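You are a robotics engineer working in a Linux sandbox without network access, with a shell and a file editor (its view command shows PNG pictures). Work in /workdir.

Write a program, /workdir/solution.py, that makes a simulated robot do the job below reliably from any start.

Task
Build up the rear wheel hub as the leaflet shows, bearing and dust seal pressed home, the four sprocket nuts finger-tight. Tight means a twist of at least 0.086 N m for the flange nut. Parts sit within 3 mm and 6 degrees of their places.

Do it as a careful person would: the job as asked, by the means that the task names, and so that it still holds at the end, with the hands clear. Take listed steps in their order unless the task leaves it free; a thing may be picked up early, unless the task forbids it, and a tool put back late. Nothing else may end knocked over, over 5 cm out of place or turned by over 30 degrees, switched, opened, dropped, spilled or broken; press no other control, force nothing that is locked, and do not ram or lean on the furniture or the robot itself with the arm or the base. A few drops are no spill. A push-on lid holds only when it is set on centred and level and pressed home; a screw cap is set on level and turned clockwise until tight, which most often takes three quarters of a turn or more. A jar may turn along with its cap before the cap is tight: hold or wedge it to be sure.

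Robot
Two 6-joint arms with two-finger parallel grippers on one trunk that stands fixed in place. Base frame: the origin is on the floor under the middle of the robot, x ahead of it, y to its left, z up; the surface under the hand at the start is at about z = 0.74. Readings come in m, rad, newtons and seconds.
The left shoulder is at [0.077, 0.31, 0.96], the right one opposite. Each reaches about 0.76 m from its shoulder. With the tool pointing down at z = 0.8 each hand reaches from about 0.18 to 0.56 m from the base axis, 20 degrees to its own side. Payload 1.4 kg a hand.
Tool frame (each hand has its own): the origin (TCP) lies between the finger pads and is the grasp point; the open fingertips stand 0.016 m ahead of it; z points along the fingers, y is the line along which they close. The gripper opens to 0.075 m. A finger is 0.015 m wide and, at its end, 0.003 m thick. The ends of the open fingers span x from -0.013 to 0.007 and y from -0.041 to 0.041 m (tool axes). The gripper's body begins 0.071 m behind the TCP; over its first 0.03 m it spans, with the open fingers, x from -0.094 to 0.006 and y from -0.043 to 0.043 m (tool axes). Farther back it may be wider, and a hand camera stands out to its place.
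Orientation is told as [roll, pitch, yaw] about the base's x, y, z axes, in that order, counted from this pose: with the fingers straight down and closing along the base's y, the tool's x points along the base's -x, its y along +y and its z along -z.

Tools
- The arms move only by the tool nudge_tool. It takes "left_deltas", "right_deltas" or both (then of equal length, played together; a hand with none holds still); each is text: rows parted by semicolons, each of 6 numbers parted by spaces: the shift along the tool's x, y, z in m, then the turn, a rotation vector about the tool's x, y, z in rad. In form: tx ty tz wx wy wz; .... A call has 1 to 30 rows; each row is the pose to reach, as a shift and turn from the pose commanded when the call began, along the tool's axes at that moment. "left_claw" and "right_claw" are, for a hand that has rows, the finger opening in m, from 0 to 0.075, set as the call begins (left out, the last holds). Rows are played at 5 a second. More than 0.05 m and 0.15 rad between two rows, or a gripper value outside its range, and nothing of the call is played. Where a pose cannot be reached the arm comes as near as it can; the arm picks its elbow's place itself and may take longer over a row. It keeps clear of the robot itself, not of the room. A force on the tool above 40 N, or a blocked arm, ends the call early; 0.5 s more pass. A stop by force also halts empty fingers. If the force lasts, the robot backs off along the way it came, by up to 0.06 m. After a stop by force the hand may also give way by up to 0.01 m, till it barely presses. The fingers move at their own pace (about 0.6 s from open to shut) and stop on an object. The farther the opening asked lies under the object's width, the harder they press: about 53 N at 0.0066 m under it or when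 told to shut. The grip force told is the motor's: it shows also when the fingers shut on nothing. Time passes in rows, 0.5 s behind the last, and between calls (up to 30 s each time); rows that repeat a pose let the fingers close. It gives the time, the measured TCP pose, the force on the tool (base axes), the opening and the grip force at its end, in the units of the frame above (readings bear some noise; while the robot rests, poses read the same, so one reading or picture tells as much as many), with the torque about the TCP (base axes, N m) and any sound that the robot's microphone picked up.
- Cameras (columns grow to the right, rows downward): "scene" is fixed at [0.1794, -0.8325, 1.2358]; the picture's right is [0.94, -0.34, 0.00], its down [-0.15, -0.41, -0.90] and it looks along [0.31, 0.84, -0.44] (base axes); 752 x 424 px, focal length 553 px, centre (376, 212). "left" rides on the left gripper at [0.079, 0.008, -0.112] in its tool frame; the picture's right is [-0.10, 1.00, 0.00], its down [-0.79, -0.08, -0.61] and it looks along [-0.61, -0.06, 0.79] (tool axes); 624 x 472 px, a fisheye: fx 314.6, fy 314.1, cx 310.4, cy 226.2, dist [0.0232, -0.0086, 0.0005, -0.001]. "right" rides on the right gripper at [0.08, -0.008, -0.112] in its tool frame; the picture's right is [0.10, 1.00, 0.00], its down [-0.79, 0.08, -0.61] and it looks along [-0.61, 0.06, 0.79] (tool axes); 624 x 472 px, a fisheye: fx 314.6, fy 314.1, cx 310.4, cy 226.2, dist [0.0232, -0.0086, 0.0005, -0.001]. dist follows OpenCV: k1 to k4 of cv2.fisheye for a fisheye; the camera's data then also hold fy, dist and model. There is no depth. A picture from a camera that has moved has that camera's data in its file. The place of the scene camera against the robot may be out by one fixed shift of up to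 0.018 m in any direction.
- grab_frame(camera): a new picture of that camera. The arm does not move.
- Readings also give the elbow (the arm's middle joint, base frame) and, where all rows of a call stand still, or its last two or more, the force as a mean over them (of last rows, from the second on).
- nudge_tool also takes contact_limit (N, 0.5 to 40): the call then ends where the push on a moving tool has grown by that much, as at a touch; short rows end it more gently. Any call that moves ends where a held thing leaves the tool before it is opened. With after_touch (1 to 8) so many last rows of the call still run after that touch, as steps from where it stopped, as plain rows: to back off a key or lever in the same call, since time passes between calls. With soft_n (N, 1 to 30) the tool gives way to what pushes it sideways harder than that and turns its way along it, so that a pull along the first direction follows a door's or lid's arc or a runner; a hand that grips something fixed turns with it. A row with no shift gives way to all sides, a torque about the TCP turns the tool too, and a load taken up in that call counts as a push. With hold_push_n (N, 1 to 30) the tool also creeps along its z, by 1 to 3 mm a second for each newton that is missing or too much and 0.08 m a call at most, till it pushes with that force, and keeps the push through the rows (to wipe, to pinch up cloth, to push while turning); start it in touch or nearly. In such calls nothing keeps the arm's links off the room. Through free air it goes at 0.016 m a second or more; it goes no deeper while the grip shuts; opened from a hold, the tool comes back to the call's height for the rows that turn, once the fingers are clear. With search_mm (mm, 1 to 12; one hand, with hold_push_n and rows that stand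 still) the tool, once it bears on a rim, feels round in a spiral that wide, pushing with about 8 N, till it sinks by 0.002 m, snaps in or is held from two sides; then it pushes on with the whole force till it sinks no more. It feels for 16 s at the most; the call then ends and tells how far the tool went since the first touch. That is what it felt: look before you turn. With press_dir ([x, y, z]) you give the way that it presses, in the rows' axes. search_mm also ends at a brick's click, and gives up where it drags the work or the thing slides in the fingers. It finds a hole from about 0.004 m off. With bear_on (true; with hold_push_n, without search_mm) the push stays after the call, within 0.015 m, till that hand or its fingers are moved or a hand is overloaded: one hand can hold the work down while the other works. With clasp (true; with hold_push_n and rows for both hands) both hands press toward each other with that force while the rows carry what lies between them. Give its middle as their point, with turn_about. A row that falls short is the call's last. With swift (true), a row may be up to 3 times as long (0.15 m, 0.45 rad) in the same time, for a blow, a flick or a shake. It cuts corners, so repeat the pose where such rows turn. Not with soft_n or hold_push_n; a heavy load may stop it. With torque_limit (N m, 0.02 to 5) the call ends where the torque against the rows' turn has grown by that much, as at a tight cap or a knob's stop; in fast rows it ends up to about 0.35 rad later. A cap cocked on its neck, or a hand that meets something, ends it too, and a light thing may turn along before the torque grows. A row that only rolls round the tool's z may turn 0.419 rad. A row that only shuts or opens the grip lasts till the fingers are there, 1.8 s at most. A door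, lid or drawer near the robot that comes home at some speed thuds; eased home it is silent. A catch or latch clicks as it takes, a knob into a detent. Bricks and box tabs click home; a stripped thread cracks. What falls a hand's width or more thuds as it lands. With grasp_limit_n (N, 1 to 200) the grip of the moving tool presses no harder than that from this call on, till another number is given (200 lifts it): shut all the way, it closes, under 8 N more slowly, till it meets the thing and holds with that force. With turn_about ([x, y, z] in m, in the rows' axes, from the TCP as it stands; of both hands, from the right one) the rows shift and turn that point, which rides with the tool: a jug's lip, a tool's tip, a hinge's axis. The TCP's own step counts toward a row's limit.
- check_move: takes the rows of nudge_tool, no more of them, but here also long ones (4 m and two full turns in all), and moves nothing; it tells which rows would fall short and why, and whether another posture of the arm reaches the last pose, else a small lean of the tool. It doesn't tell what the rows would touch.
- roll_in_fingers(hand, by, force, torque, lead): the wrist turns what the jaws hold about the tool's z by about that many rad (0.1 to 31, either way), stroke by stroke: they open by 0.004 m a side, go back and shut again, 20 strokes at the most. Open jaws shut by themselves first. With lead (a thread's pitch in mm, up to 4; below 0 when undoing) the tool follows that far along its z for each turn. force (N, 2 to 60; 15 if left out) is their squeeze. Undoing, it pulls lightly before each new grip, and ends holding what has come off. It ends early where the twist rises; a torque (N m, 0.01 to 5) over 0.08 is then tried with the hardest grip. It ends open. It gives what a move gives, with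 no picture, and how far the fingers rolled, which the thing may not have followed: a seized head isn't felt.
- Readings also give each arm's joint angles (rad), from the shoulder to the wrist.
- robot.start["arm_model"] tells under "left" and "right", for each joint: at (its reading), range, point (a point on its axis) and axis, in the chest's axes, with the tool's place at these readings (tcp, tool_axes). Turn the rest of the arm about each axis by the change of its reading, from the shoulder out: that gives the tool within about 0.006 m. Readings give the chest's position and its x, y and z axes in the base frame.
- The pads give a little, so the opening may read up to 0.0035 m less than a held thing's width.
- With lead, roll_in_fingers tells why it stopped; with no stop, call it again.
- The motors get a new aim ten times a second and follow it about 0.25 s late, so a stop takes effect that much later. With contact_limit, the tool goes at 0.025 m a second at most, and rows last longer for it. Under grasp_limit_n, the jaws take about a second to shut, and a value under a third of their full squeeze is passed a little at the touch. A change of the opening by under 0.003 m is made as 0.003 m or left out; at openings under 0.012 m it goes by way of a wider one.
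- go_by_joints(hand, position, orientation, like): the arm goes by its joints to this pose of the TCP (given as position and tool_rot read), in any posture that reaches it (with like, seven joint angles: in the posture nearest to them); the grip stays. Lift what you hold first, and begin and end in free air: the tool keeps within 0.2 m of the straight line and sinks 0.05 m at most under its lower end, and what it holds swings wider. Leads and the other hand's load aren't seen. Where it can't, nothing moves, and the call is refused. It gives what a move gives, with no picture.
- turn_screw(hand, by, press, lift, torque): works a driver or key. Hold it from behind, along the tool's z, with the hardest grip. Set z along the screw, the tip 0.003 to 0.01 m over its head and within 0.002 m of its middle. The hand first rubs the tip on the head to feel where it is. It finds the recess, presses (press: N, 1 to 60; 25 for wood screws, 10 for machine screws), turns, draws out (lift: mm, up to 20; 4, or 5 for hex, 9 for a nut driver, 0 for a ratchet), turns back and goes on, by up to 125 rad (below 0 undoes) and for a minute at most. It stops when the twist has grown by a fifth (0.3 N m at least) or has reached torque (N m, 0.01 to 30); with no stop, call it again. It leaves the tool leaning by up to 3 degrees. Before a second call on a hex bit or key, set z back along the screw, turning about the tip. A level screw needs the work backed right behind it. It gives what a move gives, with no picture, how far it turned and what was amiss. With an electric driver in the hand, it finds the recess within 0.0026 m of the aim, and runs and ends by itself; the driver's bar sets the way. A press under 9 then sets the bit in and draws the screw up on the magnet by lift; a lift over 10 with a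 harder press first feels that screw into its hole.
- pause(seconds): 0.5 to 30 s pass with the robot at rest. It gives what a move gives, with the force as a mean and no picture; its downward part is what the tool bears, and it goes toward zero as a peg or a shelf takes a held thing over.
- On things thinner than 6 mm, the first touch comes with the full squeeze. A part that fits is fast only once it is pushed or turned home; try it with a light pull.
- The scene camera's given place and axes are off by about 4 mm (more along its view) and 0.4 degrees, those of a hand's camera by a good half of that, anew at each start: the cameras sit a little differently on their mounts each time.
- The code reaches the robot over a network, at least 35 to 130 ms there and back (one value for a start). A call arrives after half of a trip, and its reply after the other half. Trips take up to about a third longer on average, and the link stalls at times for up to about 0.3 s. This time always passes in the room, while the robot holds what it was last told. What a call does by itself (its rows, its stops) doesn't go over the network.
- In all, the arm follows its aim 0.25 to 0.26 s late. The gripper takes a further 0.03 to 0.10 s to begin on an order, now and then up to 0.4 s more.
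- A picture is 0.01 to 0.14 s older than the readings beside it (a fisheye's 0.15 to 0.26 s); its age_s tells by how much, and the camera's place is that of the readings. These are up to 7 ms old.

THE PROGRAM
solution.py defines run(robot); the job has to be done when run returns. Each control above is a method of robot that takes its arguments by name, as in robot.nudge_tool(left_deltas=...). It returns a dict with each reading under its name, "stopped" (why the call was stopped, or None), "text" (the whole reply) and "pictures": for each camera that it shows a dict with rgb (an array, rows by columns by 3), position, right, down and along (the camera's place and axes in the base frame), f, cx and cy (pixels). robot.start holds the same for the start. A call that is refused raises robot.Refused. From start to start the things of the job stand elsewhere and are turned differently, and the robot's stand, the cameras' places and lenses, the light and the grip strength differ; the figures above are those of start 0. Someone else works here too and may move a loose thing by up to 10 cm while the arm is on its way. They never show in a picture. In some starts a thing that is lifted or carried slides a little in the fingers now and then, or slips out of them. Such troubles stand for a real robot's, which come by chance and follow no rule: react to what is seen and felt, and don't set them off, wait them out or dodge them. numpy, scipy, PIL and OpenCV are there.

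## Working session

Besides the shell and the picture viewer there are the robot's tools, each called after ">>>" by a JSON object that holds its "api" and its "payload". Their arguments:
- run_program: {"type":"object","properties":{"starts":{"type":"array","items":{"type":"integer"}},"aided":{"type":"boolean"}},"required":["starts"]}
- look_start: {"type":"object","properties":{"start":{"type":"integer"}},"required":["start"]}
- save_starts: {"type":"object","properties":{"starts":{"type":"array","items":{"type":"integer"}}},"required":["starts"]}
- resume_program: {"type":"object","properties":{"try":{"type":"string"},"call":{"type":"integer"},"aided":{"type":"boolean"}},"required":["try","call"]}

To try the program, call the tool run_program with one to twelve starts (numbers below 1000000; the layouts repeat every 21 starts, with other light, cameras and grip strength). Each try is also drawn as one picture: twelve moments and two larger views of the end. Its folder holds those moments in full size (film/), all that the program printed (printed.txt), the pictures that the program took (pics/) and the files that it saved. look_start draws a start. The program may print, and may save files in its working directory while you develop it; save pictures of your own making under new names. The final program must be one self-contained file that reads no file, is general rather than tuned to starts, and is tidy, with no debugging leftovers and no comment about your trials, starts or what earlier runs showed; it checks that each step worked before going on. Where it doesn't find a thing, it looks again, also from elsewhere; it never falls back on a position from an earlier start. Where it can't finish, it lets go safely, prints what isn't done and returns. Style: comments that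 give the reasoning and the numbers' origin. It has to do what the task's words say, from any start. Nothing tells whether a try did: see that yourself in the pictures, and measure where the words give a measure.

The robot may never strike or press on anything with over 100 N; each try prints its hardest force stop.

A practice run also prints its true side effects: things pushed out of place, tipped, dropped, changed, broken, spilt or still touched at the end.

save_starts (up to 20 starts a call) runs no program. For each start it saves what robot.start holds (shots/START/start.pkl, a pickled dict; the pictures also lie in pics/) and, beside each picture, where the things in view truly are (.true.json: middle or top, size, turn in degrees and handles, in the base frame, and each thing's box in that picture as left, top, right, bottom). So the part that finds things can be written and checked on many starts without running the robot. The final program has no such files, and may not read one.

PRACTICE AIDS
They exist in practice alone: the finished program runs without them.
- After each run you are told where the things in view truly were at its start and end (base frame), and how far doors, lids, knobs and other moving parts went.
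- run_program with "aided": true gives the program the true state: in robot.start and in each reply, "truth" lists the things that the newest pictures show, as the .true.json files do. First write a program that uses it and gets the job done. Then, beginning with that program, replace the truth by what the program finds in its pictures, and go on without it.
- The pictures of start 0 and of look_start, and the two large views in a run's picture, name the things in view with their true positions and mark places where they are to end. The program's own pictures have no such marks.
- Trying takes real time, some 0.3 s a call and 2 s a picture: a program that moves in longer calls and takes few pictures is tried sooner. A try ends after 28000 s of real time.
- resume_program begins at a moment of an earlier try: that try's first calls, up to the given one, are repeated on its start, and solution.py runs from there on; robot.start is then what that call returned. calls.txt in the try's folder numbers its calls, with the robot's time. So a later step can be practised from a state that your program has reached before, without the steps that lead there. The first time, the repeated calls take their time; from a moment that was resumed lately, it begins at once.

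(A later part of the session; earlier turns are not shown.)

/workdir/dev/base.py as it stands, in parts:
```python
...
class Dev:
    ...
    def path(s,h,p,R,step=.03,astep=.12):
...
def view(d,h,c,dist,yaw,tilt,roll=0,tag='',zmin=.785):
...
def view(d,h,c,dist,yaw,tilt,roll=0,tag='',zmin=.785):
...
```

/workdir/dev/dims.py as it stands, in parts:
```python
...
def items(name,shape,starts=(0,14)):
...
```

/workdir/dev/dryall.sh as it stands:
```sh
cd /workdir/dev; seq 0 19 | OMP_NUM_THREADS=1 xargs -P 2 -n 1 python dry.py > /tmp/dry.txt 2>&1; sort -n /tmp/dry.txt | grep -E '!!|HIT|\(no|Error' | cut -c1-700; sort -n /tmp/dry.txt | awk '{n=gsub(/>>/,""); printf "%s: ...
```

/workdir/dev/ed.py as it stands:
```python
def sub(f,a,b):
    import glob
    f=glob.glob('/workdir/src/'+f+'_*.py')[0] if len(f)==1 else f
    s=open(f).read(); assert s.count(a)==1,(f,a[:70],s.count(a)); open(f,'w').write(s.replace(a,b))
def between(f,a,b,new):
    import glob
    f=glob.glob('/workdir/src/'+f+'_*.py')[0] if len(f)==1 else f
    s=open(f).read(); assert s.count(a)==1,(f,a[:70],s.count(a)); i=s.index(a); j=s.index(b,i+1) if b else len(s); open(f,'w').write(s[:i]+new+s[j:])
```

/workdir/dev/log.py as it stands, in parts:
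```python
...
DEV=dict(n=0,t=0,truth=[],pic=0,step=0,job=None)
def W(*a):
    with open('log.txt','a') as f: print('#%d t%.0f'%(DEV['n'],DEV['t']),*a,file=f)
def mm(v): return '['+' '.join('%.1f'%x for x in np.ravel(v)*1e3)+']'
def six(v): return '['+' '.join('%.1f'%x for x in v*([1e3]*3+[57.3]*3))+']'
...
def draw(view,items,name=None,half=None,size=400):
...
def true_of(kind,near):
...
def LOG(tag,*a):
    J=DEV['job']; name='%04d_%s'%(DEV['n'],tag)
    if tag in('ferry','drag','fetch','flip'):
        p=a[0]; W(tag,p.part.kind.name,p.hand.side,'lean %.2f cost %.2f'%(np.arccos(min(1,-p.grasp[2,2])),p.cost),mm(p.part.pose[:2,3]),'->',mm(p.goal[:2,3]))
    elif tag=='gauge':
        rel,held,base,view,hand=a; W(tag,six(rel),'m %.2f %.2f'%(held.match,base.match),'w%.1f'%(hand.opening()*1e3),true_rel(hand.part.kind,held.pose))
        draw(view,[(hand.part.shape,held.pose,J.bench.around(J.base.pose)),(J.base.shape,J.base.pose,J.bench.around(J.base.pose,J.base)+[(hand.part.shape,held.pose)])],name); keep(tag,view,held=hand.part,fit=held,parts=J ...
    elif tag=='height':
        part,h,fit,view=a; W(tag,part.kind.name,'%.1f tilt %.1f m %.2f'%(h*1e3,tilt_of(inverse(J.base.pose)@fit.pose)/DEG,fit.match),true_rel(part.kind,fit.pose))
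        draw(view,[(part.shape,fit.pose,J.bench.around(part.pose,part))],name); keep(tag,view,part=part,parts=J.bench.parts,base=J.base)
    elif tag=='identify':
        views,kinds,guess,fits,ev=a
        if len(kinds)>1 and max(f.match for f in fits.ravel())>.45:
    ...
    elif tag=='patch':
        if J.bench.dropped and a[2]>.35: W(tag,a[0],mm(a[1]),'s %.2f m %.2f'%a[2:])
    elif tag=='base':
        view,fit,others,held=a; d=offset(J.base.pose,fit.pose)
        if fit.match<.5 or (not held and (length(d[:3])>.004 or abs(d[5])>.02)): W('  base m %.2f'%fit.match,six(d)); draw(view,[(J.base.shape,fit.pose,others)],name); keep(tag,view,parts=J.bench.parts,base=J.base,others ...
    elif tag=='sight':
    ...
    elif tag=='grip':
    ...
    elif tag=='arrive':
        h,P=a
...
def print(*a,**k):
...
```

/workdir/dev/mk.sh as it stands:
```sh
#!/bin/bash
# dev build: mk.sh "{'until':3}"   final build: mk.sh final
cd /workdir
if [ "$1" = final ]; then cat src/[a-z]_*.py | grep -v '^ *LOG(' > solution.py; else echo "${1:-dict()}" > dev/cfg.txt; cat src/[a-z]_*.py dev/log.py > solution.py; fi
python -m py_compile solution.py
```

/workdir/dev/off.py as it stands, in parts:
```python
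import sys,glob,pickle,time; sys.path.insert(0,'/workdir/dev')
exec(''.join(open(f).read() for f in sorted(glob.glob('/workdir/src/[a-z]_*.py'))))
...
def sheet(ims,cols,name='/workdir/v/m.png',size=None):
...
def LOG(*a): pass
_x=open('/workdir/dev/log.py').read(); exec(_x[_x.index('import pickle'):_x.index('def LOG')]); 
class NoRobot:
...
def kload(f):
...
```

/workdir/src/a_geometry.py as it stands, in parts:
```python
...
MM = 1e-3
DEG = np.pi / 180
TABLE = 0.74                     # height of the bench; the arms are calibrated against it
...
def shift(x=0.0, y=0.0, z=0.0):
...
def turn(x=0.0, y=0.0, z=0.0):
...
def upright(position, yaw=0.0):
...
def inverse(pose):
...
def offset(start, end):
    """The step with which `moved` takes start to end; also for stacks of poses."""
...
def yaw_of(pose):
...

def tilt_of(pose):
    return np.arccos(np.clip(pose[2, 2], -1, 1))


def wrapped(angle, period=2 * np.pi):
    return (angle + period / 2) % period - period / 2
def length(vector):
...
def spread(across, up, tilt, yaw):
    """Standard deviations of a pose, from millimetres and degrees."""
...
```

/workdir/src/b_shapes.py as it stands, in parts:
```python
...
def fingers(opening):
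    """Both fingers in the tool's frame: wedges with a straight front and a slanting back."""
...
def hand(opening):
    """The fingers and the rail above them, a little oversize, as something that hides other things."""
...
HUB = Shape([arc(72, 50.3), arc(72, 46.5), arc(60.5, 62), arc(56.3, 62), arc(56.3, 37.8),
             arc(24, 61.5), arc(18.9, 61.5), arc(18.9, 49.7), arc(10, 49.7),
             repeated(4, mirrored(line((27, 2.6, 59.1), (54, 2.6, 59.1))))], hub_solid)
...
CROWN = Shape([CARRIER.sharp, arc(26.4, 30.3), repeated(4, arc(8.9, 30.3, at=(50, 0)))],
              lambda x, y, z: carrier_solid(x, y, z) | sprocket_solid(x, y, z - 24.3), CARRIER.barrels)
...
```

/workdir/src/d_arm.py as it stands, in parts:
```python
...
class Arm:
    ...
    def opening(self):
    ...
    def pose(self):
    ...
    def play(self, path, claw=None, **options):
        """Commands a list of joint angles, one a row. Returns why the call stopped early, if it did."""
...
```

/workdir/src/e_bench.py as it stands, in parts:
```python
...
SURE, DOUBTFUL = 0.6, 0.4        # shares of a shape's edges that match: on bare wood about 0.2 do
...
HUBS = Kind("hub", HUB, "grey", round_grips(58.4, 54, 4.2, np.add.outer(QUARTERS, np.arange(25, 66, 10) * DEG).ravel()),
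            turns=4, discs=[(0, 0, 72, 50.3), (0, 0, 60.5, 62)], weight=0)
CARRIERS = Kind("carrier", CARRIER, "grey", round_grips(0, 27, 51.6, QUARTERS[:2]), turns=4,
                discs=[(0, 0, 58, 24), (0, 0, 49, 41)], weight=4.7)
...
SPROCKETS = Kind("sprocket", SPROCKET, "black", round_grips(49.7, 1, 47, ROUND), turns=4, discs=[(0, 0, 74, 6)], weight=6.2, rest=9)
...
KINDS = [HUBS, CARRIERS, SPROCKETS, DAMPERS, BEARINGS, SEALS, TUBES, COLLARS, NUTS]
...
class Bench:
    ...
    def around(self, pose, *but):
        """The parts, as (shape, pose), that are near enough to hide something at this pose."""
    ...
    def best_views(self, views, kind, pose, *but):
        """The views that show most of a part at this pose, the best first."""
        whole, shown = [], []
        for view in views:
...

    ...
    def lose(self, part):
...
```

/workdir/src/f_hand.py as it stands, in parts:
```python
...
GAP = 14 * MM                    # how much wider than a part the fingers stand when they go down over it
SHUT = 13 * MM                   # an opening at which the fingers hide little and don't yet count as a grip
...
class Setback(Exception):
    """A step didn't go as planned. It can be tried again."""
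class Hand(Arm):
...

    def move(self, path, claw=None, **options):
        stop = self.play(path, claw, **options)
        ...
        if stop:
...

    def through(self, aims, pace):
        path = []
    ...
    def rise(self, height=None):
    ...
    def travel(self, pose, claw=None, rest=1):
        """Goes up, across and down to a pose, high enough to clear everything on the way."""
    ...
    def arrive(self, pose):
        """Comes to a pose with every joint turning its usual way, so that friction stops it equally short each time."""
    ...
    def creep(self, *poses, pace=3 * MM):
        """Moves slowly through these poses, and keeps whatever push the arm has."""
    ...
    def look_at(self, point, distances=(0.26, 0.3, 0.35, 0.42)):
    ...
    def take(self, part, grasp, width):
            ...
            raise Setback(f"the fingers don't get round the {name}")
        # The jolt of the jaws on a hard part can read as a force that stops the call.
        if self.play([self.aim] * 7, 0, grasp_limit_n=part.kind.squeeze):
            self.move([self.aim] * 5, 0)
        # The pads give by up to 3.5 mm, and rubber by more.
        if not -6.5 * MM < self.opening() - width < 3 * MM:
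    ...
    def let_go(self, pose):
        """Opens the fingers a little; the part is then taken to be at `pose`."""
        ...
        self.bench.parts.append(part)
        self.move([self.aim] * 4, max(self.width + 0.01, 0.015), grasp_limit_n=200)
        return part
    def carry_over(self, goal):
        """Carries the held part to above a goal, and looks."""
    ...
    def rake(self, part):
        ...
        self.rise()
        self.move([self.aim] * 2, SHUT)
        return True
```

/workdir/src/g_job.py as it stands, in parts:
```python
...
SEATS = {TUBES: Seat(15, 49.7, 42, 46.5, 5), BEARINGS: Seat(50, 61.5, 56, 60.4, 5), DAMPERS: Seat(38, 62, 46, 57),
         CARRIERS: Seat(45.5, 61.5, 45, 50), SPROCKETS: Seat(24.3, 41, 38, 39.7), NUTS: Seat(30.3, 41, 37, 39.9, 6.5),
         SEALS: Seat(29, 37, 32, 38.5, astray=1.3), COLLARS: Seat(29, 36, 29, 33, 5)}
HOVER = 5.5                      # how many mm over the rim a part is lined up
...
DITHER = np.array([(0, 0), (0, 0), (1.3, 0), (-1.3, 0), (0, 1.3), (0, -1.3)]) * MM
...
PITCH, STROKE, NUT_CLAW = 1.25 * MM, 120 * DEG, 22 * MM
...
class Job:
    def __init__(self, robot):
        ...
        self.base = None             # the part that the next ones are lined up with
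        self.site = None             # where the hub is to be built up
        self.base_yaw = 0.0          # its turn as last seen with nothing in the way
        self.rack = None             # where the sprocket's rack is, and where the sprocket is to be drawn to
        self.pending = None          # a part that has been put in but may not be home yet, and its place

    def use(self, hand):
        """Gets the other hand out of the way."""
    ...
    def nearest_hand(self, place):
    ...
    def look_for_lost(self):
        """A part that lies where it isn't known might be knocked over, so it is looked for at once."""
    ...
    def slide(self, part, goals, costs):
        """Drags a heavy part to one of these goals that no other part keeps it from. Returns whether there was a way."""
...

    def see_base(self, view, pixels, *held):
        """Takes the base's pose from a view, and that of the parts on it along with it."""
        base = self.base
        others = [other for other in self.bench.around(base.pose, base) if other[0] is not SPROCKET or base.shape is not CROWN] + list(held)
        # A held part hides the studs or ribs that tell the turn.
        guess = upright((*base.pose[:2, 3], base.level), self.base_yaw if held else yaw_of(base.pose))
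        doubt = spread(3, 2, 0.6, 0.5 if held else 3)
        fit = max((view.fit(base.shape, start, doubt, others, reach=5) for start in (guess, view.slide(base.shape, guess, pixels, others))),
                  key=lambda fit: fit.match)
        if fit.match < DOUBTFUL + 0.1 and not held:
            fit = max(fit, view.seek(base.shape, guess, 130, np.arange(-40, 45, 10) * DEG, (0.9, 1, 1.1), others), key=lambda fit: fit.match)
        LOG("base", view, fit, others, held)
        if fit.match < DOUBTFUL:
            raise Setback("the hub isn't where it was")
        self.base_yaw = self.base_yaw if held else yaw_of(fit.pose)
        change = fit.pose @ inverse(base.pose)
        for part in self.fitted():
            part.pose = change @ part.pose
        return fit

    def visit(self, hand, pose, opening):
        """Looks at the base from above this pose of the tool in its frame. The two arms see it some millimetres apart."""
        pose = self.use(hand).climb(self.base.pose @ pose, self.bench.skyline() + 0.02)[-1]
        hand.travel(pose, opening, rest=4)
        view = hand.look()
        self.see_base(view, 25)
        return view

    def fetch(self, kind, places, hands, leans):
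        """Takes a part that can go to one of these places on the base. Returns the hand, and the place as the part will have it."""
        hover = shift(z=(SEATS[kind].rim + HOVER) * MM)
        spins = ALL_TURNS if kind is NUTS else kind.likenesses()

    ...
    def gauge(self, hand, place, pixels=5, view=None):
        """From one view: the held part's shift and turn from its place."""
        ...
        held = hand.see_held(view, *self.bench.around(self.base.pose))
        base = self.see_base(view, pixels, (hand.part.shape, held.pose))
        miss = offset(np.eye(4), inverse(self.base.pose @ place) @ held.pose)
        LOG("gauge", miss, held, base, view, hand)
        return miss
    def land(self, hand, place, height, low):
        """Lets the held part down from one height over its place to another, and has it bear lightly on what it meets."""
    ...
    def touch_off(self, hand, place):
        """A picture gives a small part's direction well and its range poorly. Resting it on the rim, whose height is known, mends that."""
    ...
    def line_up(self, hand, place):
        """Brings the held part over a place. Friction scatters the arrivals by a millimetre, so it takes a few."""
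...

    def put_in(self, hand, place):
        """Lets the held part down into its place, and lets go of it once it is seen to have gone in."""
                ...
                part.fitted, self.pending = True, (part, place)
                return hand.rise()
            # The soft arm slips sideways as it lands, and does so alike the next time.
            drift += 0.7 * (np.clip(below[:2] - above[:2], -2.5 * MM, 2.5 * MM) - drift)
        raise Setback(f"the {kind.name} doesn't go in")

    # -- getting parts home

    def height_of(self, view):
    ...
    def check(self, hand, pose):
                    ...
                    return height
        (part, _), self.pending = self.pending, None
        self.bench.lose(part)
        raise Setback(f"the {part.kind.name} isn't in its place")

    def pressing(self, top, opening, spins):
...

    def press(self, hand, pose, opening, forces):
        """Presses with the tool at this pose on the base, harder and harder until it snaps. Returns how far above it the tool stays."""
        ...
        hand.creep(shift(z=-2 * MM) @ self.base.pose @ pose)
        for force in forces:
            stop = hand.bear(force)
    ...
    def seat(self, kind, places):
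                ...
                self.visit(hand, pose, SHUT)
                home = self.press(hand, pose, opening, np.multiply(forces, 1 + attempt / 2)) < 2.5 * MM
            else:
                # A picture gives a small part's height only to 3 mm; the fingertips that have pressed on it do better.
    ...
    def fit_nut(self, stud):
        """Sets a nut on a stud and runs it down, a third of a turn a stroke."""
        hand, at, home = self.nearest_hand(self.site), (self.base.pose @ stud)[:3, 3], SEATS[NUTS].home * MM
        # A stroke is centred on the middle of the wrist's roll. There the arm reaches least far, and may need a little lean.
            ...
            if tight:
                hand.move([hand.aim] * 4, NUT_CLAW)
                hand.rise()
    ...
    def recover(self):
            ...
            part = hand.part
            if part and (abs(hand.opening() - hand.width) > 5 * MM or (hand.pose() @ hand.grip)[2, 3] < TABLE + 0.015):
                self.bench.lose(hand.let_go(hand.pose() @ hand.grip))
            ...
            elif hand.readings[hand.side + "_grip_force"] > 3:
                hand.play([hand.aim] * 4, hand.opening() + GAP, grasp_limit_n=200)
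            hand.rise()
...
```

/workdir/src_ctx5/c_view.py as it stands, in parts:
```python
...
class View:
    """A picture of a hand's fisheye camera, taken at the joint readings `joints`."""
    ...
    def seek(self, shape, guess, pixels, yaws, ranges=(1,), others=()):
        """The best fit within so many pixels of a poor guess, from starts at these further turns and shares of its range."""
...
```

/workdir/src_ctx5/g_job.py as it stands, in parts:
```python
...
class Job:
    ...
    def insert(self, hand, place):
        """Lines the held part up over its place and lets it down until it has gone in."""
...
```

```bash
cd /workdir; cp -r src src_ctx8; cat > /tmp/e1.py <<'EOF'
import sys; sys.path.insert(0,'/workdir/dev')
from ed import *
# ---- hand
between('f','    def move(self, path, claw=None, **options):','    def through(',
'''    def slipped(self):
        return bool(self.part) and abs(self.opening() - self.width) > 5 * MM

    def move(self, path, claw=None, **options):
        stop = self.play(path, claw, **options)
        if self.slipped():
            raise Setback(f"the {self.part.kind.name} slipped out of the fingers")
        if stop:
            raise Setback(stop)

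    def work_jaws(self, claw, rows=4, squeeze=200):
        """Opens or shuts the fingers. The jolt of it can read as a force that stops the call; then a second one follows."""
        if self.play([self.aim] * rows, claw, grasp_limit_n=squeeze):
            self.move([self.aim] * rows, claw)

''')
between('f','        # The jolt of the jaws on a hard part','        # The pads give by up','        self.work_jaws(0, 7, part.kind.squeeze)\n')
sub('f','self.move([self.aim] * 4, max(self.width + 0.01, 0.015), grasp_limit_n=200)','self.work_jaws(max(self.width + 0.01, 0.015))')
sub('f','        self.move([self.aim] * 2, SHUT)\n','        self.work_jaws(SHUT)\n')
# ---- job
between('g','    def see_base(self, view, pixels, *held):','    def visit(',
'''    def see_base(self, view, pixels, *held):
        """Takes the base's pose from a view, and that of the parts on it along with it."""
        base, fitted = self.base, self.fitted()
        riders = [part for part in fitted if part is not base and (part.kind is not SPROCKETS or base.shape is not CROWN)]

        def others(pose):
            change = pose @ inverse(base.pose)
            return [(part.shape, change @ part.pose) for part in riders] + self.bench.around(pose, *fitted) + list(held)

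        def best(*starts):
            doubt = spread(3, 2, 0.6, 0.5 if held else 3)
            return max((view.fit(base.shape, start, doubt, others(start), reach=5) for start in starts), key=lambda fit: fit.match)

        # A held part hides the studs or ribs that tell the turn.
        guess = upright((*base.pose[:2, 3], base.level), self.base_yaw if held else yaw_of(base.pose))
        fit = best(guess, view.slide(base.shape, guess, pixels, others(guess)))
        if not held:
            if fit.match < DOUBTFUL + 0.1:
                fit = max(fit, view.seek(base.shape, guess, 130, np.arange(-40, 45, 10) * DEG, (0.9, 1, 1.1)), key=lambda fit: fit.match)
            # The circles match at any turn, and one edge of a rib is easily taken for the other: so all turns are tried.
            fit = best(*(upright((*fit.pose[:2, 3], base.level), yaw_of(guess) + yaw) for yaw in np.arange(-42, 43, 6) * DEG))
        LOG("base", view, fit, others(fit.pose), held)
        self.base_seen = fit.match > DOUBTFUL
        if not self.base_seen:
            raise Setback("the hub isn't where it was")
        self.base_yaw = self.base_yaw if held else yaw_of(fit.pose)
        change = fit.pose @ inverse(base.pose)
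        for part in fitted:
            part.pose = change @ part.pose
        return fit

''')
sub('g','''        self.base_yaw = 0.0          # its turn as last seen with nothing in the way
''','')
sub('g','''        self.site = None             # where''','''        self.base_yaw = 0.0          # its turn as last seen with nothing in the way
        self.base_seen = True        # whether the last look at it found it
        self.site = None             # where''')
between('g','    def put_in(self, hand, place):','    # -- getting parts home',
'''    def lower(self, hand, place):
        """Lets the held part down until it is seen to have gone into its place."""
        kind, seat = hand.part.kind, SEATS[hand.part.kind]
        if seat.aside:
            self.touch_off(hand, place)
        drift = np.zeros(2)
        for dither in DITHER:
            target = place @ shift(*dither - drift)
            above = self.line_up(hand, target)
            below = self.land(hand, target, above[2], seat.low * MM)
            if below[2] < seat.inside * MM and length(below[:2] + dither - drift) < seat.astray * MM:
                return
            # The soft arm slips sideways as it lands, and does so alike the next time.
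            drift += 0.7 * (np.clip(below[:2] - above[:2], -2.5 * MM, 2.5 * MM) - drift)
        raise Setback(f"the {kind.name} doesn't go in")

    def put_in(self, hand, place):
        """Brings the held part to its place and lets go of it there."""
        seat = SEATS[hand.part.kind]
        for each in self.hands:
            each.snapped = False
        self.gauge(hand, place, 25, hand.carry_over(self.base.pose @ place @ shift(z=(seat.rim + HOVER) * MM)))
        try:
            self.lower(hand, place)
        except Setback:
            # What slips out of the fingers this near its place is first looked for in it.
            if not hand.slipped():
                raise
        hand.part.fitted, self.pending = True, (hand.part, place)
        hand.let_go(self.base.pose @ place @ shift(z=seat.home * MM))
        hand.rise()

''')
sub('g','''        (part, _), self.pending = self.pending, None
        self.bench.lose(part)
        raise Setback(f"the {part.kind.name} isn't in its place")
''','''        return self.miss_pending()

    def miss_pending(self):
        (part, _), self.pending = self.pending, None
        self.bench.lose(part)
        raise Setback(f"the {part.kind.name} isn't in its place")
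''')
between('g','    def press(self, hand, pose, opening, forces):','        for force in forces:',
'''    def press(self, hand, pose, opening, forces, proud=0.0):
        """Presses with the tool at this pose on the base, harder and harder until it snaps. Returns how far above it the tool stays.

        The part may stand higher than that by `proud`.
        """
        hand.travel(shift(z=proud + 0.015) @ self.base.pose @ pose, opening, rest=0)
        hand.arrive(shift(z=proud + 8 * MM) @ self.base.pose @ pose)
        hand.creep(shift(z=-2 * MM) @ self.base.pose @ pose)
''')
sub('g','''                home = self.press(hand, pose, opening, np.multiply(forces, 1 + attempt / 2)) < 2.5 * MM
''','''                felt = self.press(hand, pose, opening, np.multiply(forces, 1 + attempt / 2), 0.02)
                if felt < -6 * MM:
                    self.miss_pending()
                home, part.pose = felt < 2.5 * MM, self.base.pose @ place @ shift(z=SEATS[kind].home * MM + felt * (felt > 2.5 * MM))
''')
sub('g','hand, at, home = self.nearest_hand(self.site), ','hand, at, home = self.nearest_hand(self.base.pose[:2, 3]), ')
sub('g','hand.move([hand.aim] * 4, NUT_CLAW)','hand.work_jaws(NUT_CLAW)')
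sub('g','if part and (abs(hand.opening() - hand.width) > 5 * MM or (hand.pose() @ hand.grip)[2, 3] < TABLE + 0.015):','if part and (hand.slipped() or (hand.pose() @ hand.grip)[2, 3] < TABLE + 0.015):')
sub('g','hand.play([hand.aim] * 4, hand.opening() + GAP, grasp_limit_n=200)','hand.work_jaws(hand.opening() + GAP)')
sub('g','''            hand.rise()
        self.look_for_lost()
''','''            hand.rise()
        if not self.base_seen:
            # From 0.35 m the search in one picture covers the 0.1 m by which someone may have moved it.
            place = self.base.pose[:3, 3]
            self.see_base(self.use(self.nearest_hand(place[:2])).look_at(place, (0.35, 0.42, 0.3)), 25)
        self.look_for_lost()
''')
EOF
python /tmp/e1.py && dev/mk.sh "dict()" 
cat > dev/t42.py <<'EOF'
from off import *
import random
fs=sorted(glob.glob('/workdir/runs/03[58]_*/k/*height.pkl')+glob.glob('/workdir/runs/040_*/k/*height.pkl')+glob.glob('/workdir/runs/040_*/k/*base.pkl')+glob.glob('/workdir/runs/038_*/k/*base.pkl'))
random.seed(1); random.shuffle(fs); fs=fs[:int(sys.argv[1])]
print(len(fs))
for f in sorted(fs):
    try: K=kload(f)
    except Exception as e: print(f,'ERR',e); continue
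    v=K['view']; v.arm=None
    if any(len(o)==2 and False for o in K.get('others',[])): continue
    J=Job.__new__(Job); J.bench=Bench(); J.bench.parts=K['parts']; J.base=K['base']; y0=yaw_of(J.base.pose); J.base_yaw=y0
    rec=[]; of=View.fit
    def fit(s,*a,**k):
        r=of(s,*a,**k); rec.append((yaw_of(r.pose),r.match)); return r
    View.fit=fit; t=time.time()
    try: F=J.see_base(v,25)
    except Setback: print(f[14:],'lost'); View.fit=of; continue
    View.fit=of
    y=yaw_of(F.pose); alt=max([m for yy,m in rec[-15:] if abs(wrapped(yy-y,np.pi/2))>3*DEG] or [0])
    name=J.base.kind.name; T=[t for t in K['truth'] if name in t['name']]
    te=wrapped(y-T[0]['yaw']*DEG,np.pi/2)/DEG if T else np.nan
    print(f[14:].replace('/k/',' ').replace('.pkl',''),name,'CROWN' if J.base.shape is CROWN else '',len(J.fitted()),'m %.2f alt %.2f first %.2f dyaw %.1f true %.1f  %.1fs'%(F.match,alt,max(rec[0][1],rec[1][1]),wrapped(y-y0)/DEG,te,time.time()-t))
EOF
cd dev; python t42.py 70
```

```text
70
035_start10 0636_height hub  3 m 0.76 alt 0.69 first 0.76 dyaw -0.0 true -0.2  1.3s
035_start6 0146_height hub  2 m 0.76 alt 0.71 first 0.76 dyaw -0.0 true 0.1  1.1s
035_start6 0208_height hub  3 m 0.76 alt 0.70 first 0.76 dyaw 0.0 true 0.1  1.2s
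035_start6 0592_height carrier CROWN 10 m 0.67 alt 0.52 first 0.67 dyaw 0.0 true 0.8  1.3s
035_start7 0171_height hub  3 m 0.77 alt 0.70 first 0.77 dyaw -0.0 true -0.5  1.2s
035_start7 0186_height hub  3 m 0.77 alt 0.70 first 0.77 dyaw -0.0 true -0.2  1.2s
035_start7 0483_height carrier CROWN 10 m 0.74 alt 0.56 first 0.74 dyaw -0.0 true 0.5  1.2s
035_start7 0600_height carrier CROWN 11 m 0.59 alt 0.45 first 0.60 dyaw -0.0 true -0.2  1.5s
035_start8 0540_height carrier CROWN 10 m 0.60 alt 0.50 first 0.60 dyaw -0.0 true -0.0  1.3s
035_start8 0584_height carrier CROWN 10 m 0.65 alt 0.51 first 0.65 dyaw -0.0 true 0.2  1.3s
035_start8 0646_height carrier CROWN 11 m 0.67 alt 0.49 first 0.67 dyaw 0.0 true 0.1  1.4s
035_start9 0201_height hub  3 m 0.69 alt 0.64 first 0.70 dyaw -0.0 true 1.1  1.1s
035_start9 0548_height carrier CROWN 10 m 0.70 alt 0.58 first 0.70 dyaw 0.0 true 0.9  1.4s
035_start9 0555_height carrier CROWN 10 m 0.69 alt 0.56 first 0.69 dyaw -0.0 true 0.9  1.4s
035_start9 0632_height carrier CROWN 11 m 0.63 alt 0.53 first 0.63 dyaw 0.0 true 1.2  1.5s
035_start9 0672_height carrier CROWN 12 m 0.52 alt 0.46 first 0.52 dyaw 0.0 true 1.2  1.5s
038_start0 0535_height carrier CROWN 10 m 0.60 alt 0.51 first 0.59 dyaw 0.1 true -0.0  1.3s
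038_start0 0620_height carrier CROWN 11 m 0.64 alt 0.47 first 0.65 dyaw 0.0 true -0.1  1.5s
038_start0 0641_height carrier CROWN 11 m 0.64 alt 0.47 first 0.63 dyaw -0.0 true 0.2  1.5s
038_start0 0648_height carrier CROWN 11 m 0.65 alt 0.49 first 0.65 dyaw 0.0 true 0.2  1.4s
038_start0 0733_height carrier CROWN 12 m 0.60 alt 0.54 first 0.61 dyaw -0.1 true -0.1  1.6s
038_start0 0895_height carrier CROWN 13 m 0.60 alt 0.51 first 0.60 dyaw -0.1 true -0.0  1.8s
038_start1 0398_height hub  8 m 0.78 alt 0.78 first 0.75 dyaw 24.0 true 24.5  1.5s
038_start1 0497_height carrier CROWN 10 m 0.61 alt 0.46 first 0.61 dyaw 0.0 true -0.4  1.3s
038_start1 0511_height carrier CROWN 10 m 0.61 alt 0.46 first 0.61 dyaw 0.0 true -0.1  1.3s
038_start1 0522_height carrier CROWN 10 m 0.64 alt 0.47 first 0.63 dyaw -0.0 true 0.0  1.4s
038_start1 0555_height carrier CROWN 11 m 0.64 alt 0.51 first 0.64 dyaw 0.0 true 0.5  1.5s
038_start1 0664_height carrier CROWN 12 m 0.59 alt 0.47 first 0.59 dyaw 0.0 true -0.2  1.6s
038_start1 0678_height carrier CROWN 12 m 0.58 alt 0.47 first 0.58 dyaw 0.0 true 0.0  1.6s
038_start1 0780_height carrier CROWN 13 m 0.69 alt 0.47 first 0.69 dyaw -0.0 true 0.0  1.7s
038_start1 0915_height carrier CROWN 14 m 0.67 alt 0.53 first 0.68 dyaw -0.1 true 0.4  1.9s
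038_start10 0500_height carrier CROWN 10 m 0.75 alt 0.55 first 0.75 dyaw -0.0 true 0.7  1.4s
038_start10 0556_height carrier CROWN 10 m 0.71 alt 0.53 first 0.71 dyaw -0.0 true 0.4  1.4s
038_start10 0729_height carrier CROWN 12 m 0.69 alt 0.48 first 0.69 dyaw 0.0 true 0.3  1.7s
038_start10 0767_height carrier CROWN 12 m 0.76 alt 0.54 first 0.76 dyaw -0.0 true 0.6  1.7s
038_start10 0829_height carrier CROWN 13 m 0.69 alt 0.55 first 0.68 dyaw 0.0 true 0.8  1.8s
038_start10 0839_height carrier CROWN 13 m 0.70 alt 0.53 first 0.70 dyaw 0.0 true 1.0  1.7s
038_start10 0860_height carrier CROWN 13 m 0.70 alt 0.54 first 0.70 dyaw 0.0 true 0.4  1.7s
038_start10 0884_height carrier CROWN 13 m 0.70 alt 0.56 first 0.70 dyaw -0.0 true 0.3  1.7s
038_start10 1019_height carrier CROWN 14 m 0.54 alt 0.47 first 0.54 dyaw -0.0 true -0.2  1.9s
038_start13 0924_height carrier CROWN 10 m 0.73 alt 0.50 first 0.73 dyaw 0.0 true -1.2  1.5s
038_start13 1013_height carrier CROWN 11 m 0.61 alt 0.49 first 0.61 dyaw -0.0 true -0.8  1.6s
038_start13 1041_height carrier CROWN 11 m 0.58 alt 0.47 first 0.58 dyaw 0.1 true -0.8  1.6s
038_start13 1048_height carrier CROWN 11 m 0.59 alt 0.49 first 0.59 dyaw 0.0 true -0.7  1.5s
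038_start13 1137_height carrier CROWN 12 m 0.60 alt 0.48 first 0.59 dyaw -0.0 true -0.8  1.6s
038_start14 0600_height carrier CROWN 10 m 0.67 alt 0.56 first 0.67 dyaw 0.0 true -0.7  1.3s
038_start14 0669_height carrier CROWN 11 m 0.68 alt 0.51 first 0.68 dyaw -0.0 true -1.2  1.5s
038_start14 0679_height carrier CROWN 11 m 0.68 alt 0.49 first 0.68 dyaw 0.0 true -1.1  1.5s
038_start14 0805_height carrier CROWN 12 m 0.77 alt 0.57 first 0.77 dyaw -0.0 true -0.2  1.7s
038_start14 0816_height carrier CROWN 12 m 0.74 alt 0.58 first 0.74 dyaw 0.0 true -1.2  1.7s
038_start14 0881_height carrier CROWN 13 m 0.71 alt 0.58 first 0.71 dyaw -0.0 true -0.9  1.9s
038_start2/k/0562_base.pkl lost
038_start2 0613_height carrier CROWN 10 m 0.65 alt 0.54 first 0.65 dyaw -0.1 true -1.7  1.4s
038_start2 0627_height carrier CROWN 10 m 0.63 alt 0.50 first 0.63 dyaw 0.0 true -0.5  1.2s
038_start2 0634_height carrier CROWN 10 m 0.64 alt 0.50 first 0.64 dyaw -0.0 true -0.7  1.4s
038_start2 0709_height carrier CROWN 11 m 0.68 alt 0.50 first 0.68 dyaw -0.1 true -1.0  1.7s
038_start2 0808_height carrier CROWN 12 m 0.71 alt 0.55 first 0.71 dyaw 0.0 true -1.0  1.7s
038_start2 0854_height carrier CROWN 12 m 0.71 alt 0.55 first 0.71 dyaw 0.0 true -1.2  1.7s
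038_start2 0975_height carrier CROWN 13 m 0.69 alt 0.54 first 0.69 dyaw -0.1 true -0.8  1.8s
038_start3 0607_height hub  8 m 0.67 alt 0.67 first 0.73 dyaw 24.0 true 23.9  1.7s
040_start13/k/0491_base.pkl lost
040_start13/k/0637_base.pkl lost
040_start2 0160_base hub  2 m 0.73 alt 0.67 first 0.74 dyaw -0.1 true -1.4  1.2s
040_start2 0262_height carrier  5 m 0.80 alt 0.69 first 0.81 dyaw -0.0 true -1.2  0.9s
040_start2 0366_height carrier CROWN 7 m 0.70 alt 0.46 first 0.70 dyaw 0.0 true -2.0  1.1s
040_start3 0118_base hub  1 m 0.75 alt 0.69 first 0.76 dyaw -0.8 true 0.0  1.1s
040_start3 0251_height hub  4 m 0.71 alt 0.71 first 0.72 dyaw -30.0 true -30.2  1.2s
040_start3 0369_height carrier CROWN 6 m 0.67 alt 0.51 first 0.67 dyaw -0.0 true -0.2  1.1s
040_start3 0446_height carrier CROWN 7 m 0.64 alt 0.47 first 0.64 dyaw -0.0 true -0.2  1.1s
040_start5 0378_height carrier CROWN 6 m 0.57 alt 0.45 first 0.57 dyaw 0.0 true -0.7  0.9s
```

```bash
cd /workdir; cat > /tmp/e2.py <<'EOF'
import sys; sys.path.insert(0,'/workdir/dev')
from ed import *
between('g','        def best(*starts):','        LOG("base"',
'''        def fitting(start):
            return view.fit(base.shape, start, spread(3, 2, 0.6, 0.5 if held else 3), others(start), reach=5)

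        # A held part hides the studs or ribs that tell the turn.
        guess = upright((*base.pose[:2, 3], base.level), self.base_yaw if held else yaw_of(base.pose))
        fit = max(fitting(guess), fitting(view.slide(base.shape, guess, pixels, others(guess))), key=lambda fit: fit.match)
        if not held:
            if fit.match < DOUBTFUL + 0.1:
                fit = max(fit, view.seek(base.shape, guess, 130, np.arange(-40, 45, 10) * DEG, (0.9, 1, 1.1)), key=lambda fit: fit.match)
            # The circles match at any turn, and one edge of a rib is easily taken for the other, so all turns are tried.
            # Ribs or studs that match add at least 0.05; where they are covered, the turn is let be.
            fits = [fit] + [fitting(upright((*fit.pose[:2, 3], base.level), yaw_of(guess) + yaw)) for yaw in np.arange(-42, 43, 6) * DEG]
            fit = max(fits, key=lambda fit: fit.match - 0.025 * (abs(offset(guess, fit.pose)[5]) > 3 * DEG))
''')
EOF
python /tmp/e2.py; cat > dev/t43.py <<'EOF'
from off import *
import random
fs=sorted(glob.glob('/workdir/runs/03[58]_*/k/*height.pkl')+glob.glob('/workdir/runs/040_*/k/*height.pkl')+glob.glob('/workdir/runs/040_*/k/*base.pkl')+glob.glob('/workdir/runs/038_*/k/*base.pkl'))
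rng=np.random.default_rng(0); out=collections.defaultdict(list)
for f in fs[int(sys.argv[1])::2]:
    K=kload(f); v=K['view']; v.arm=None
    if K['base'].shape is CROWN and rng.random()>.1: continue
    if f.endswith('base.pkl') and any(o[0] in [k.shape for k in KINDS] and not any(o[1] is p.pose or np.allclose(o[1],p.pose,atol=.02) for p in K['parts']) for o in K['others']): continue
    J=Job.__new__(Job); J.bench=Bench(); J.bench.parts=K['parts']; J.base=K['base']
    covered=J.base.kind is HUBS and any(p.kind is CARRIERS for p in J.fitted())
    d=0 if covered else rng.choice([-8,8,-15,20,-30,0])*DEG
    C=J.base.pose@turn(z=d)@inverse(J.base.pose)
    for p in J.fitted(): p.pose=C@p.pose
    J.base_yaw=yaw_of(J.base.pose)
    try: F=J.see_base(v,25)
    except Setback: print(f[14:],'lost'); continue
    name=J.base.kind.name; T=[t for t in K['truth'] if name in t['name']]
    te=wrapped(yaw_of(F.pose)-T[0]['yaw']*DEG,np.pi/2)/DEG if T else np.nan
    out[name,covered,J.base.shape is CROWN].append(te)
    if abs(te)>2.5: print(f[14:],name,covered,len(J.fitted()),'d %.0f m %.2f true %.1f'%(d/DEG,F.match,te))
for k,x in out.items(): print(k,len(x),np.round(np.nanpercentile(np.abs(x),(50,90,100)),1))
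EOF
cd dev; (OMP_NUM_THREADS=1 python t43.py 0 > /tmp/a.txt &  OMP_NUM_THREADS=1 python t43.py 1 > /tmp/b.txt; wait); cat /tmp/a.txt /tmp/b.txt
```

```text
040_start13/k/0402_base.pkl hub False 2 d 0 m 0.67 true -5.7
040_start13/k/0633_base.pkl lost
040_start13/k/0637_base.pkl lost
('hub', False, False) 33 [0.7 1.5 5.7]
('carrier', False, False) 9 [0.5 1.1 1.3]
('carrier', False, True) 18 [0.9 1.5 1.7]
('hub', True, False) 8 [0.5 1.3 1.3]
038_start13/k/0269_base.pkl hub False 4 d 20 m 0.70 true 11.7
038_start13/k/0630_base.pkl hub False 6 d 0 m 0.66 true -3.4
038_start2/k/0964_height.pkl carrier False 13 d -15 m 0.55 true 3.0
040_start13/k/0410_base.pkl hub False 2 d -8 m 0.65 true -11.8
040_start13/k/0631_base.pkl lost
040_start13/k/0635_base.pkl lost
040_start13/k/0639_base.pkl lost
('hub', False, False) 32 [ 0.6  1.7 11.8]
('hub', True, False) 11 [0.6 1.2 1.7]
('carrier', False, True) 18 [0.9 1.1 3. ]
('carrier', False, False) 9 [0.3 1.2 1.4]
```

```bash
cd /workdir/dev; cat > t44.py <<'EOF'
from off import *
ims=[]
for f in ['038_start13/k/0269_base.pkl','040_start13/k/0402_base.pkl','040_start13/k/0410_base.pkl','040_start13/k/0424_base.pkl']:
    K=kload('/workdir/runs/'+f); v=K['view']; b=K['base']; T=[t for t in K['truth'] if 'hub' in t['name']][0]
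    y=yaw_of(b.pose); y+=wrapped(T['yaw']*DEG-y,np.pi/2); print(f,'believed-true %.1f'%((yaw_of(b.pose)-y)/DEG))
    r=[]
    for d in np.arange(-24,25,3):
        P=upright((*b.pose[:2,3],b.level),y+d*DEG); C=P@inverse(b.pose); O=[(p.shape,C@p.pose) for p in K['parts'] if p.fitted and p is not b]
        F=v.fit(HUB,P,spread(3,2,.6,3),O,reach=5); r.append('%d>%.0f:%.2f'%(d,wrapped(yaw_of(F.pose)-y)/DEG,F.match))
        if d==0: ims.append(draw(v,[(HUB,F.pose,O)]))
    print(' '.join(r))
sheet(ims,4)
EOF
python t44.py
```

```text
038_start13/k/0269_base.pkl believed-true -8.1
-24>-25:0.68 -21>-20:0.68 -18>-19:0.69 -15>-17:0.69 -12>-11:0.69 -9>-10:0.69 -6>-8:0.69 -3>-3:0.70 0>-2:0.69 3>2:0.69 6>4:0.70 9>8:0.70 12>11:0.69 15>13:0.69 18>16:0.70 21>20:0.70 24>23:0.69
040_start13/k/0402_base.pkl believed-true -6.9
-24>-25:0.65 -21>-23:0.65 -18>-19:0.66 -15>-17:0.67 -12>-12:0.66 -9>-11:0.67 -6>-7:0.66 -3>-5:0.66 0>-2:0.68 3>1:0.67 6>4:0.67 9>7:0.67 12>10:0.67 15>13:0.67 18>16:0.67 21>19:0.67 24>23:0.67
040_start13/k/0410_base.pkl believed-true -5.7
-24>-23:0.63 -21>-20:0.63 -18>-17:0.65 -15>-17:0.64 -12>-11:0.65 -9>-9:0.64 -6>-4:0.64 -3>-1:0.65 0>2:0.64 3>5:0.64 6>6:0.63 9>9:0.63 12>14:0.63 15>16:0.63 18>18:0.63 21>22:0.62 24>25:0.62
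040_start13/k/0424_base.pkl believed-true -3.3
-24>-24:0.69 -21>-20:0.69 -18>-17:0.69 -15>-13:0.69 -12>-10:0.70 -9>-8:0.70 -6>-7:0.70 -3>-1:0.77 0>-1:0.77 3>5:0.70 6>6:0.71 9>7:0.71 12>11:0.70 15>16:0.70 18>17:0.70 21>21:0.70 24>24:0.70
```

View /workdir/v/m.png

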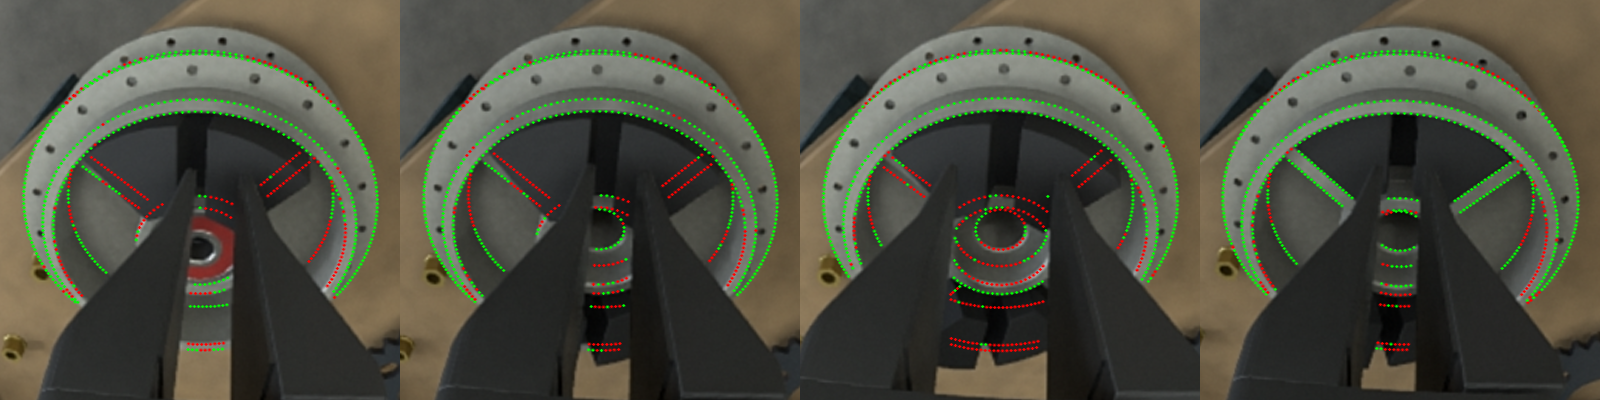

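```bash
cd /workdir; nproc; dev/mk.sh final; wc solution.py; for n in 110 120 130 140; do echo $n $(awk -v n=$n 'length>n' solution.py | wc -l); done; python -m pyflakes solution.py; python - <<'EOF'
import re,ast,collections
s=open('/workdir/solution.py').read()
t=ast.parse(s); names=collections.Counter(re.findall(r'[A-Za-z_]\w*',s))
for n in ast.walk(t):
    if isinstance(n,(ast.FunctionDef,ast.ClassDef)) and names[n.name]<2: print('unused def',n.name)
    if isinstance(n,ast.Name) and isinstance(n.ctx,ast.Store) and names[n.id]<2: print('unused name',n.id)
    if isinstance(n,ast.Attribute) and isinstance(n.ctx,ast.Store) and names[n.attr]<2: print('unused attr',n.attr)
    if isinstance(n,ast.FunctionDef):
        st={x.id for x in ast.walk(n) if isinstance(x,ast.Name) and isinstance(x.ctx,ast.Store)}|{a.arg for a in n.args.args}; ld={x.id for x in ast.walk(n) if isinstance(x,ast.Name) and isinstance(x.ctx,ast.Load)}
        for v in st-ld-{'_','self'}: print('unused local',n.name,v)
EOF
bash dev/dryall.sh; which black yapf autopep8
```

```text
2
  1893  13255 104241 solution.py
110 201
120 117
130 59
140 14
unused def tilt_of
unused local best_views whole
unused local gauge base
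unused name whole
3 9s rows 3641 site[ .46 -.18] c8.2 from[.65 .05] >>car.r(.0,.4) ==hub.l(.7,.8) >>tub.l(.0,.7) tub.r(.0,.0) bea.r(.4,.5) >>dam.r(.7,2.2) dam.r(.0,.1) >>dam.l(.4,2.3) dam.r(.0,.4) >>dam.l(.4,2.4) dam.r(.0,.4) >>dam.l(.8,3.5) dam.r(.0,.6) car.r(.0,.1) ==spr.r(.6,2.4) spr.r(.0,.3) nut.r(.0,.1) nut.r(.0,.2) nut.r(.0,.4) HIT-2 HIT-2 HIT-3 raked HIT-3 raked >>nut.l(.7,1.4) nut.r(.0,.1) >>sea.l(.0,1.1) sea.r(.0,.4) >>col.l(.9,1.5) col.r(.0,.0)
13 8s rows 3470 site[ .46 -.2 ] c9.4 from[.67 .03] >>nut.r(.1,.3) >>car.r(.0,.5) ==hub.l(.8,.9) tub.r(.0,.2) >>bea.l(.0,1.1) bea.r(.0,.1) >>dam.l(.0,2.1) dam.r(.4,.4) >>dam.l(.8,2.7) dam.r(.4,.4) >>dam.l(.0,2.1) dam.r(.4,.5) HIT-0 HIT-0 HIT-3 raked >>dam.l(.8,3.5) dam.r(.4,.5) car.r(.0,.1) ==spr.r(.7,2.1) spr.r(.0,.3) nut.r(.0,.1) nut.r(.0,.1) nut.r(.0,.1) nut.r(.0,.1) sea.r(.0,.4) >>col.l(.4,.8) col.r(.0,.0)
0:4 1:2 2:6 3:9 4:5 5:6 6:8 7:3 8:3 9:3 10:3 11:4 12:4 13:8 14:4 15:1 16:4 17:4 18:4 19:4 
python3.13: No module named pyflakes
which: no black in (/usr/local/sbin:/usr/local/bin:/usr/sbin:/usr/bin:/sbin:/bin)
which: no yapf in (/usr/local/sbin:/usr/local/bin:/usr/sbin:/usr/bin:/sbin:/bin)
which: no autopep8 in (/usr/local/sbin:/usr/local/bin:/usr/sbin:/usr/bin:/sbin:/bin)
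```

```bash
cd /workdir; cat > /tmp/e3.py <<'EOF'
import sys; sys.path.insert(0,'/workdir/dev')
from ed import *
sub('a','''def tilt_of(pose):
    return np.arccos(np.clip(pose[2, 2], -1, 1))


''','')
sub('/workdir/dev/log.py','def mm(v):','def tilt_of(pose): return np.arccos(np.clip(pose[2,2],-1,1))\ndef mm(v):')
sub('e','whole, shown = [], []','shown = []')
sub('g','''        base = self.see_base(view, pixels, (hand.part.shape, held.pose))''','''        self.see_base(view, pixels, (hand.part.shape, held.pose))''')
sub('g','LOG("gauge", miss, held, base, view, hand)','LOG("gauge", miss, held, view, hand)')
sub('g','''            part.pose = change @ part.pose
        return fit
''','''            part.pose = change @ part.pose
''')
sub('/workdir/dev/log.py',"rel,held,base,view,hand=a;","rel,held,view,hand=a; base=DEV['basefit'];")
sub('/workdir/dev/log.py',"view,fit,others,held=a; d=offset(J.base.pose,fit.pose)","view,fit,others,held=a; d=offset(J.base.pose,fit.pose); DEV['basefit']=fit; _,T=true_of(J.base.kind,fit.pose[:3,3]); ye=wrapped(yaw_of(fit.pose)-T['yaw']*DEG,np.pi/2)/DEG if T else 0; abs(ye)>2.5 and W('  YAW ERROR %.1f'%ye)")
EOF
python /tmp/e3.py; dev/mk.sh "dict()"
```

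```text
(no output)
```

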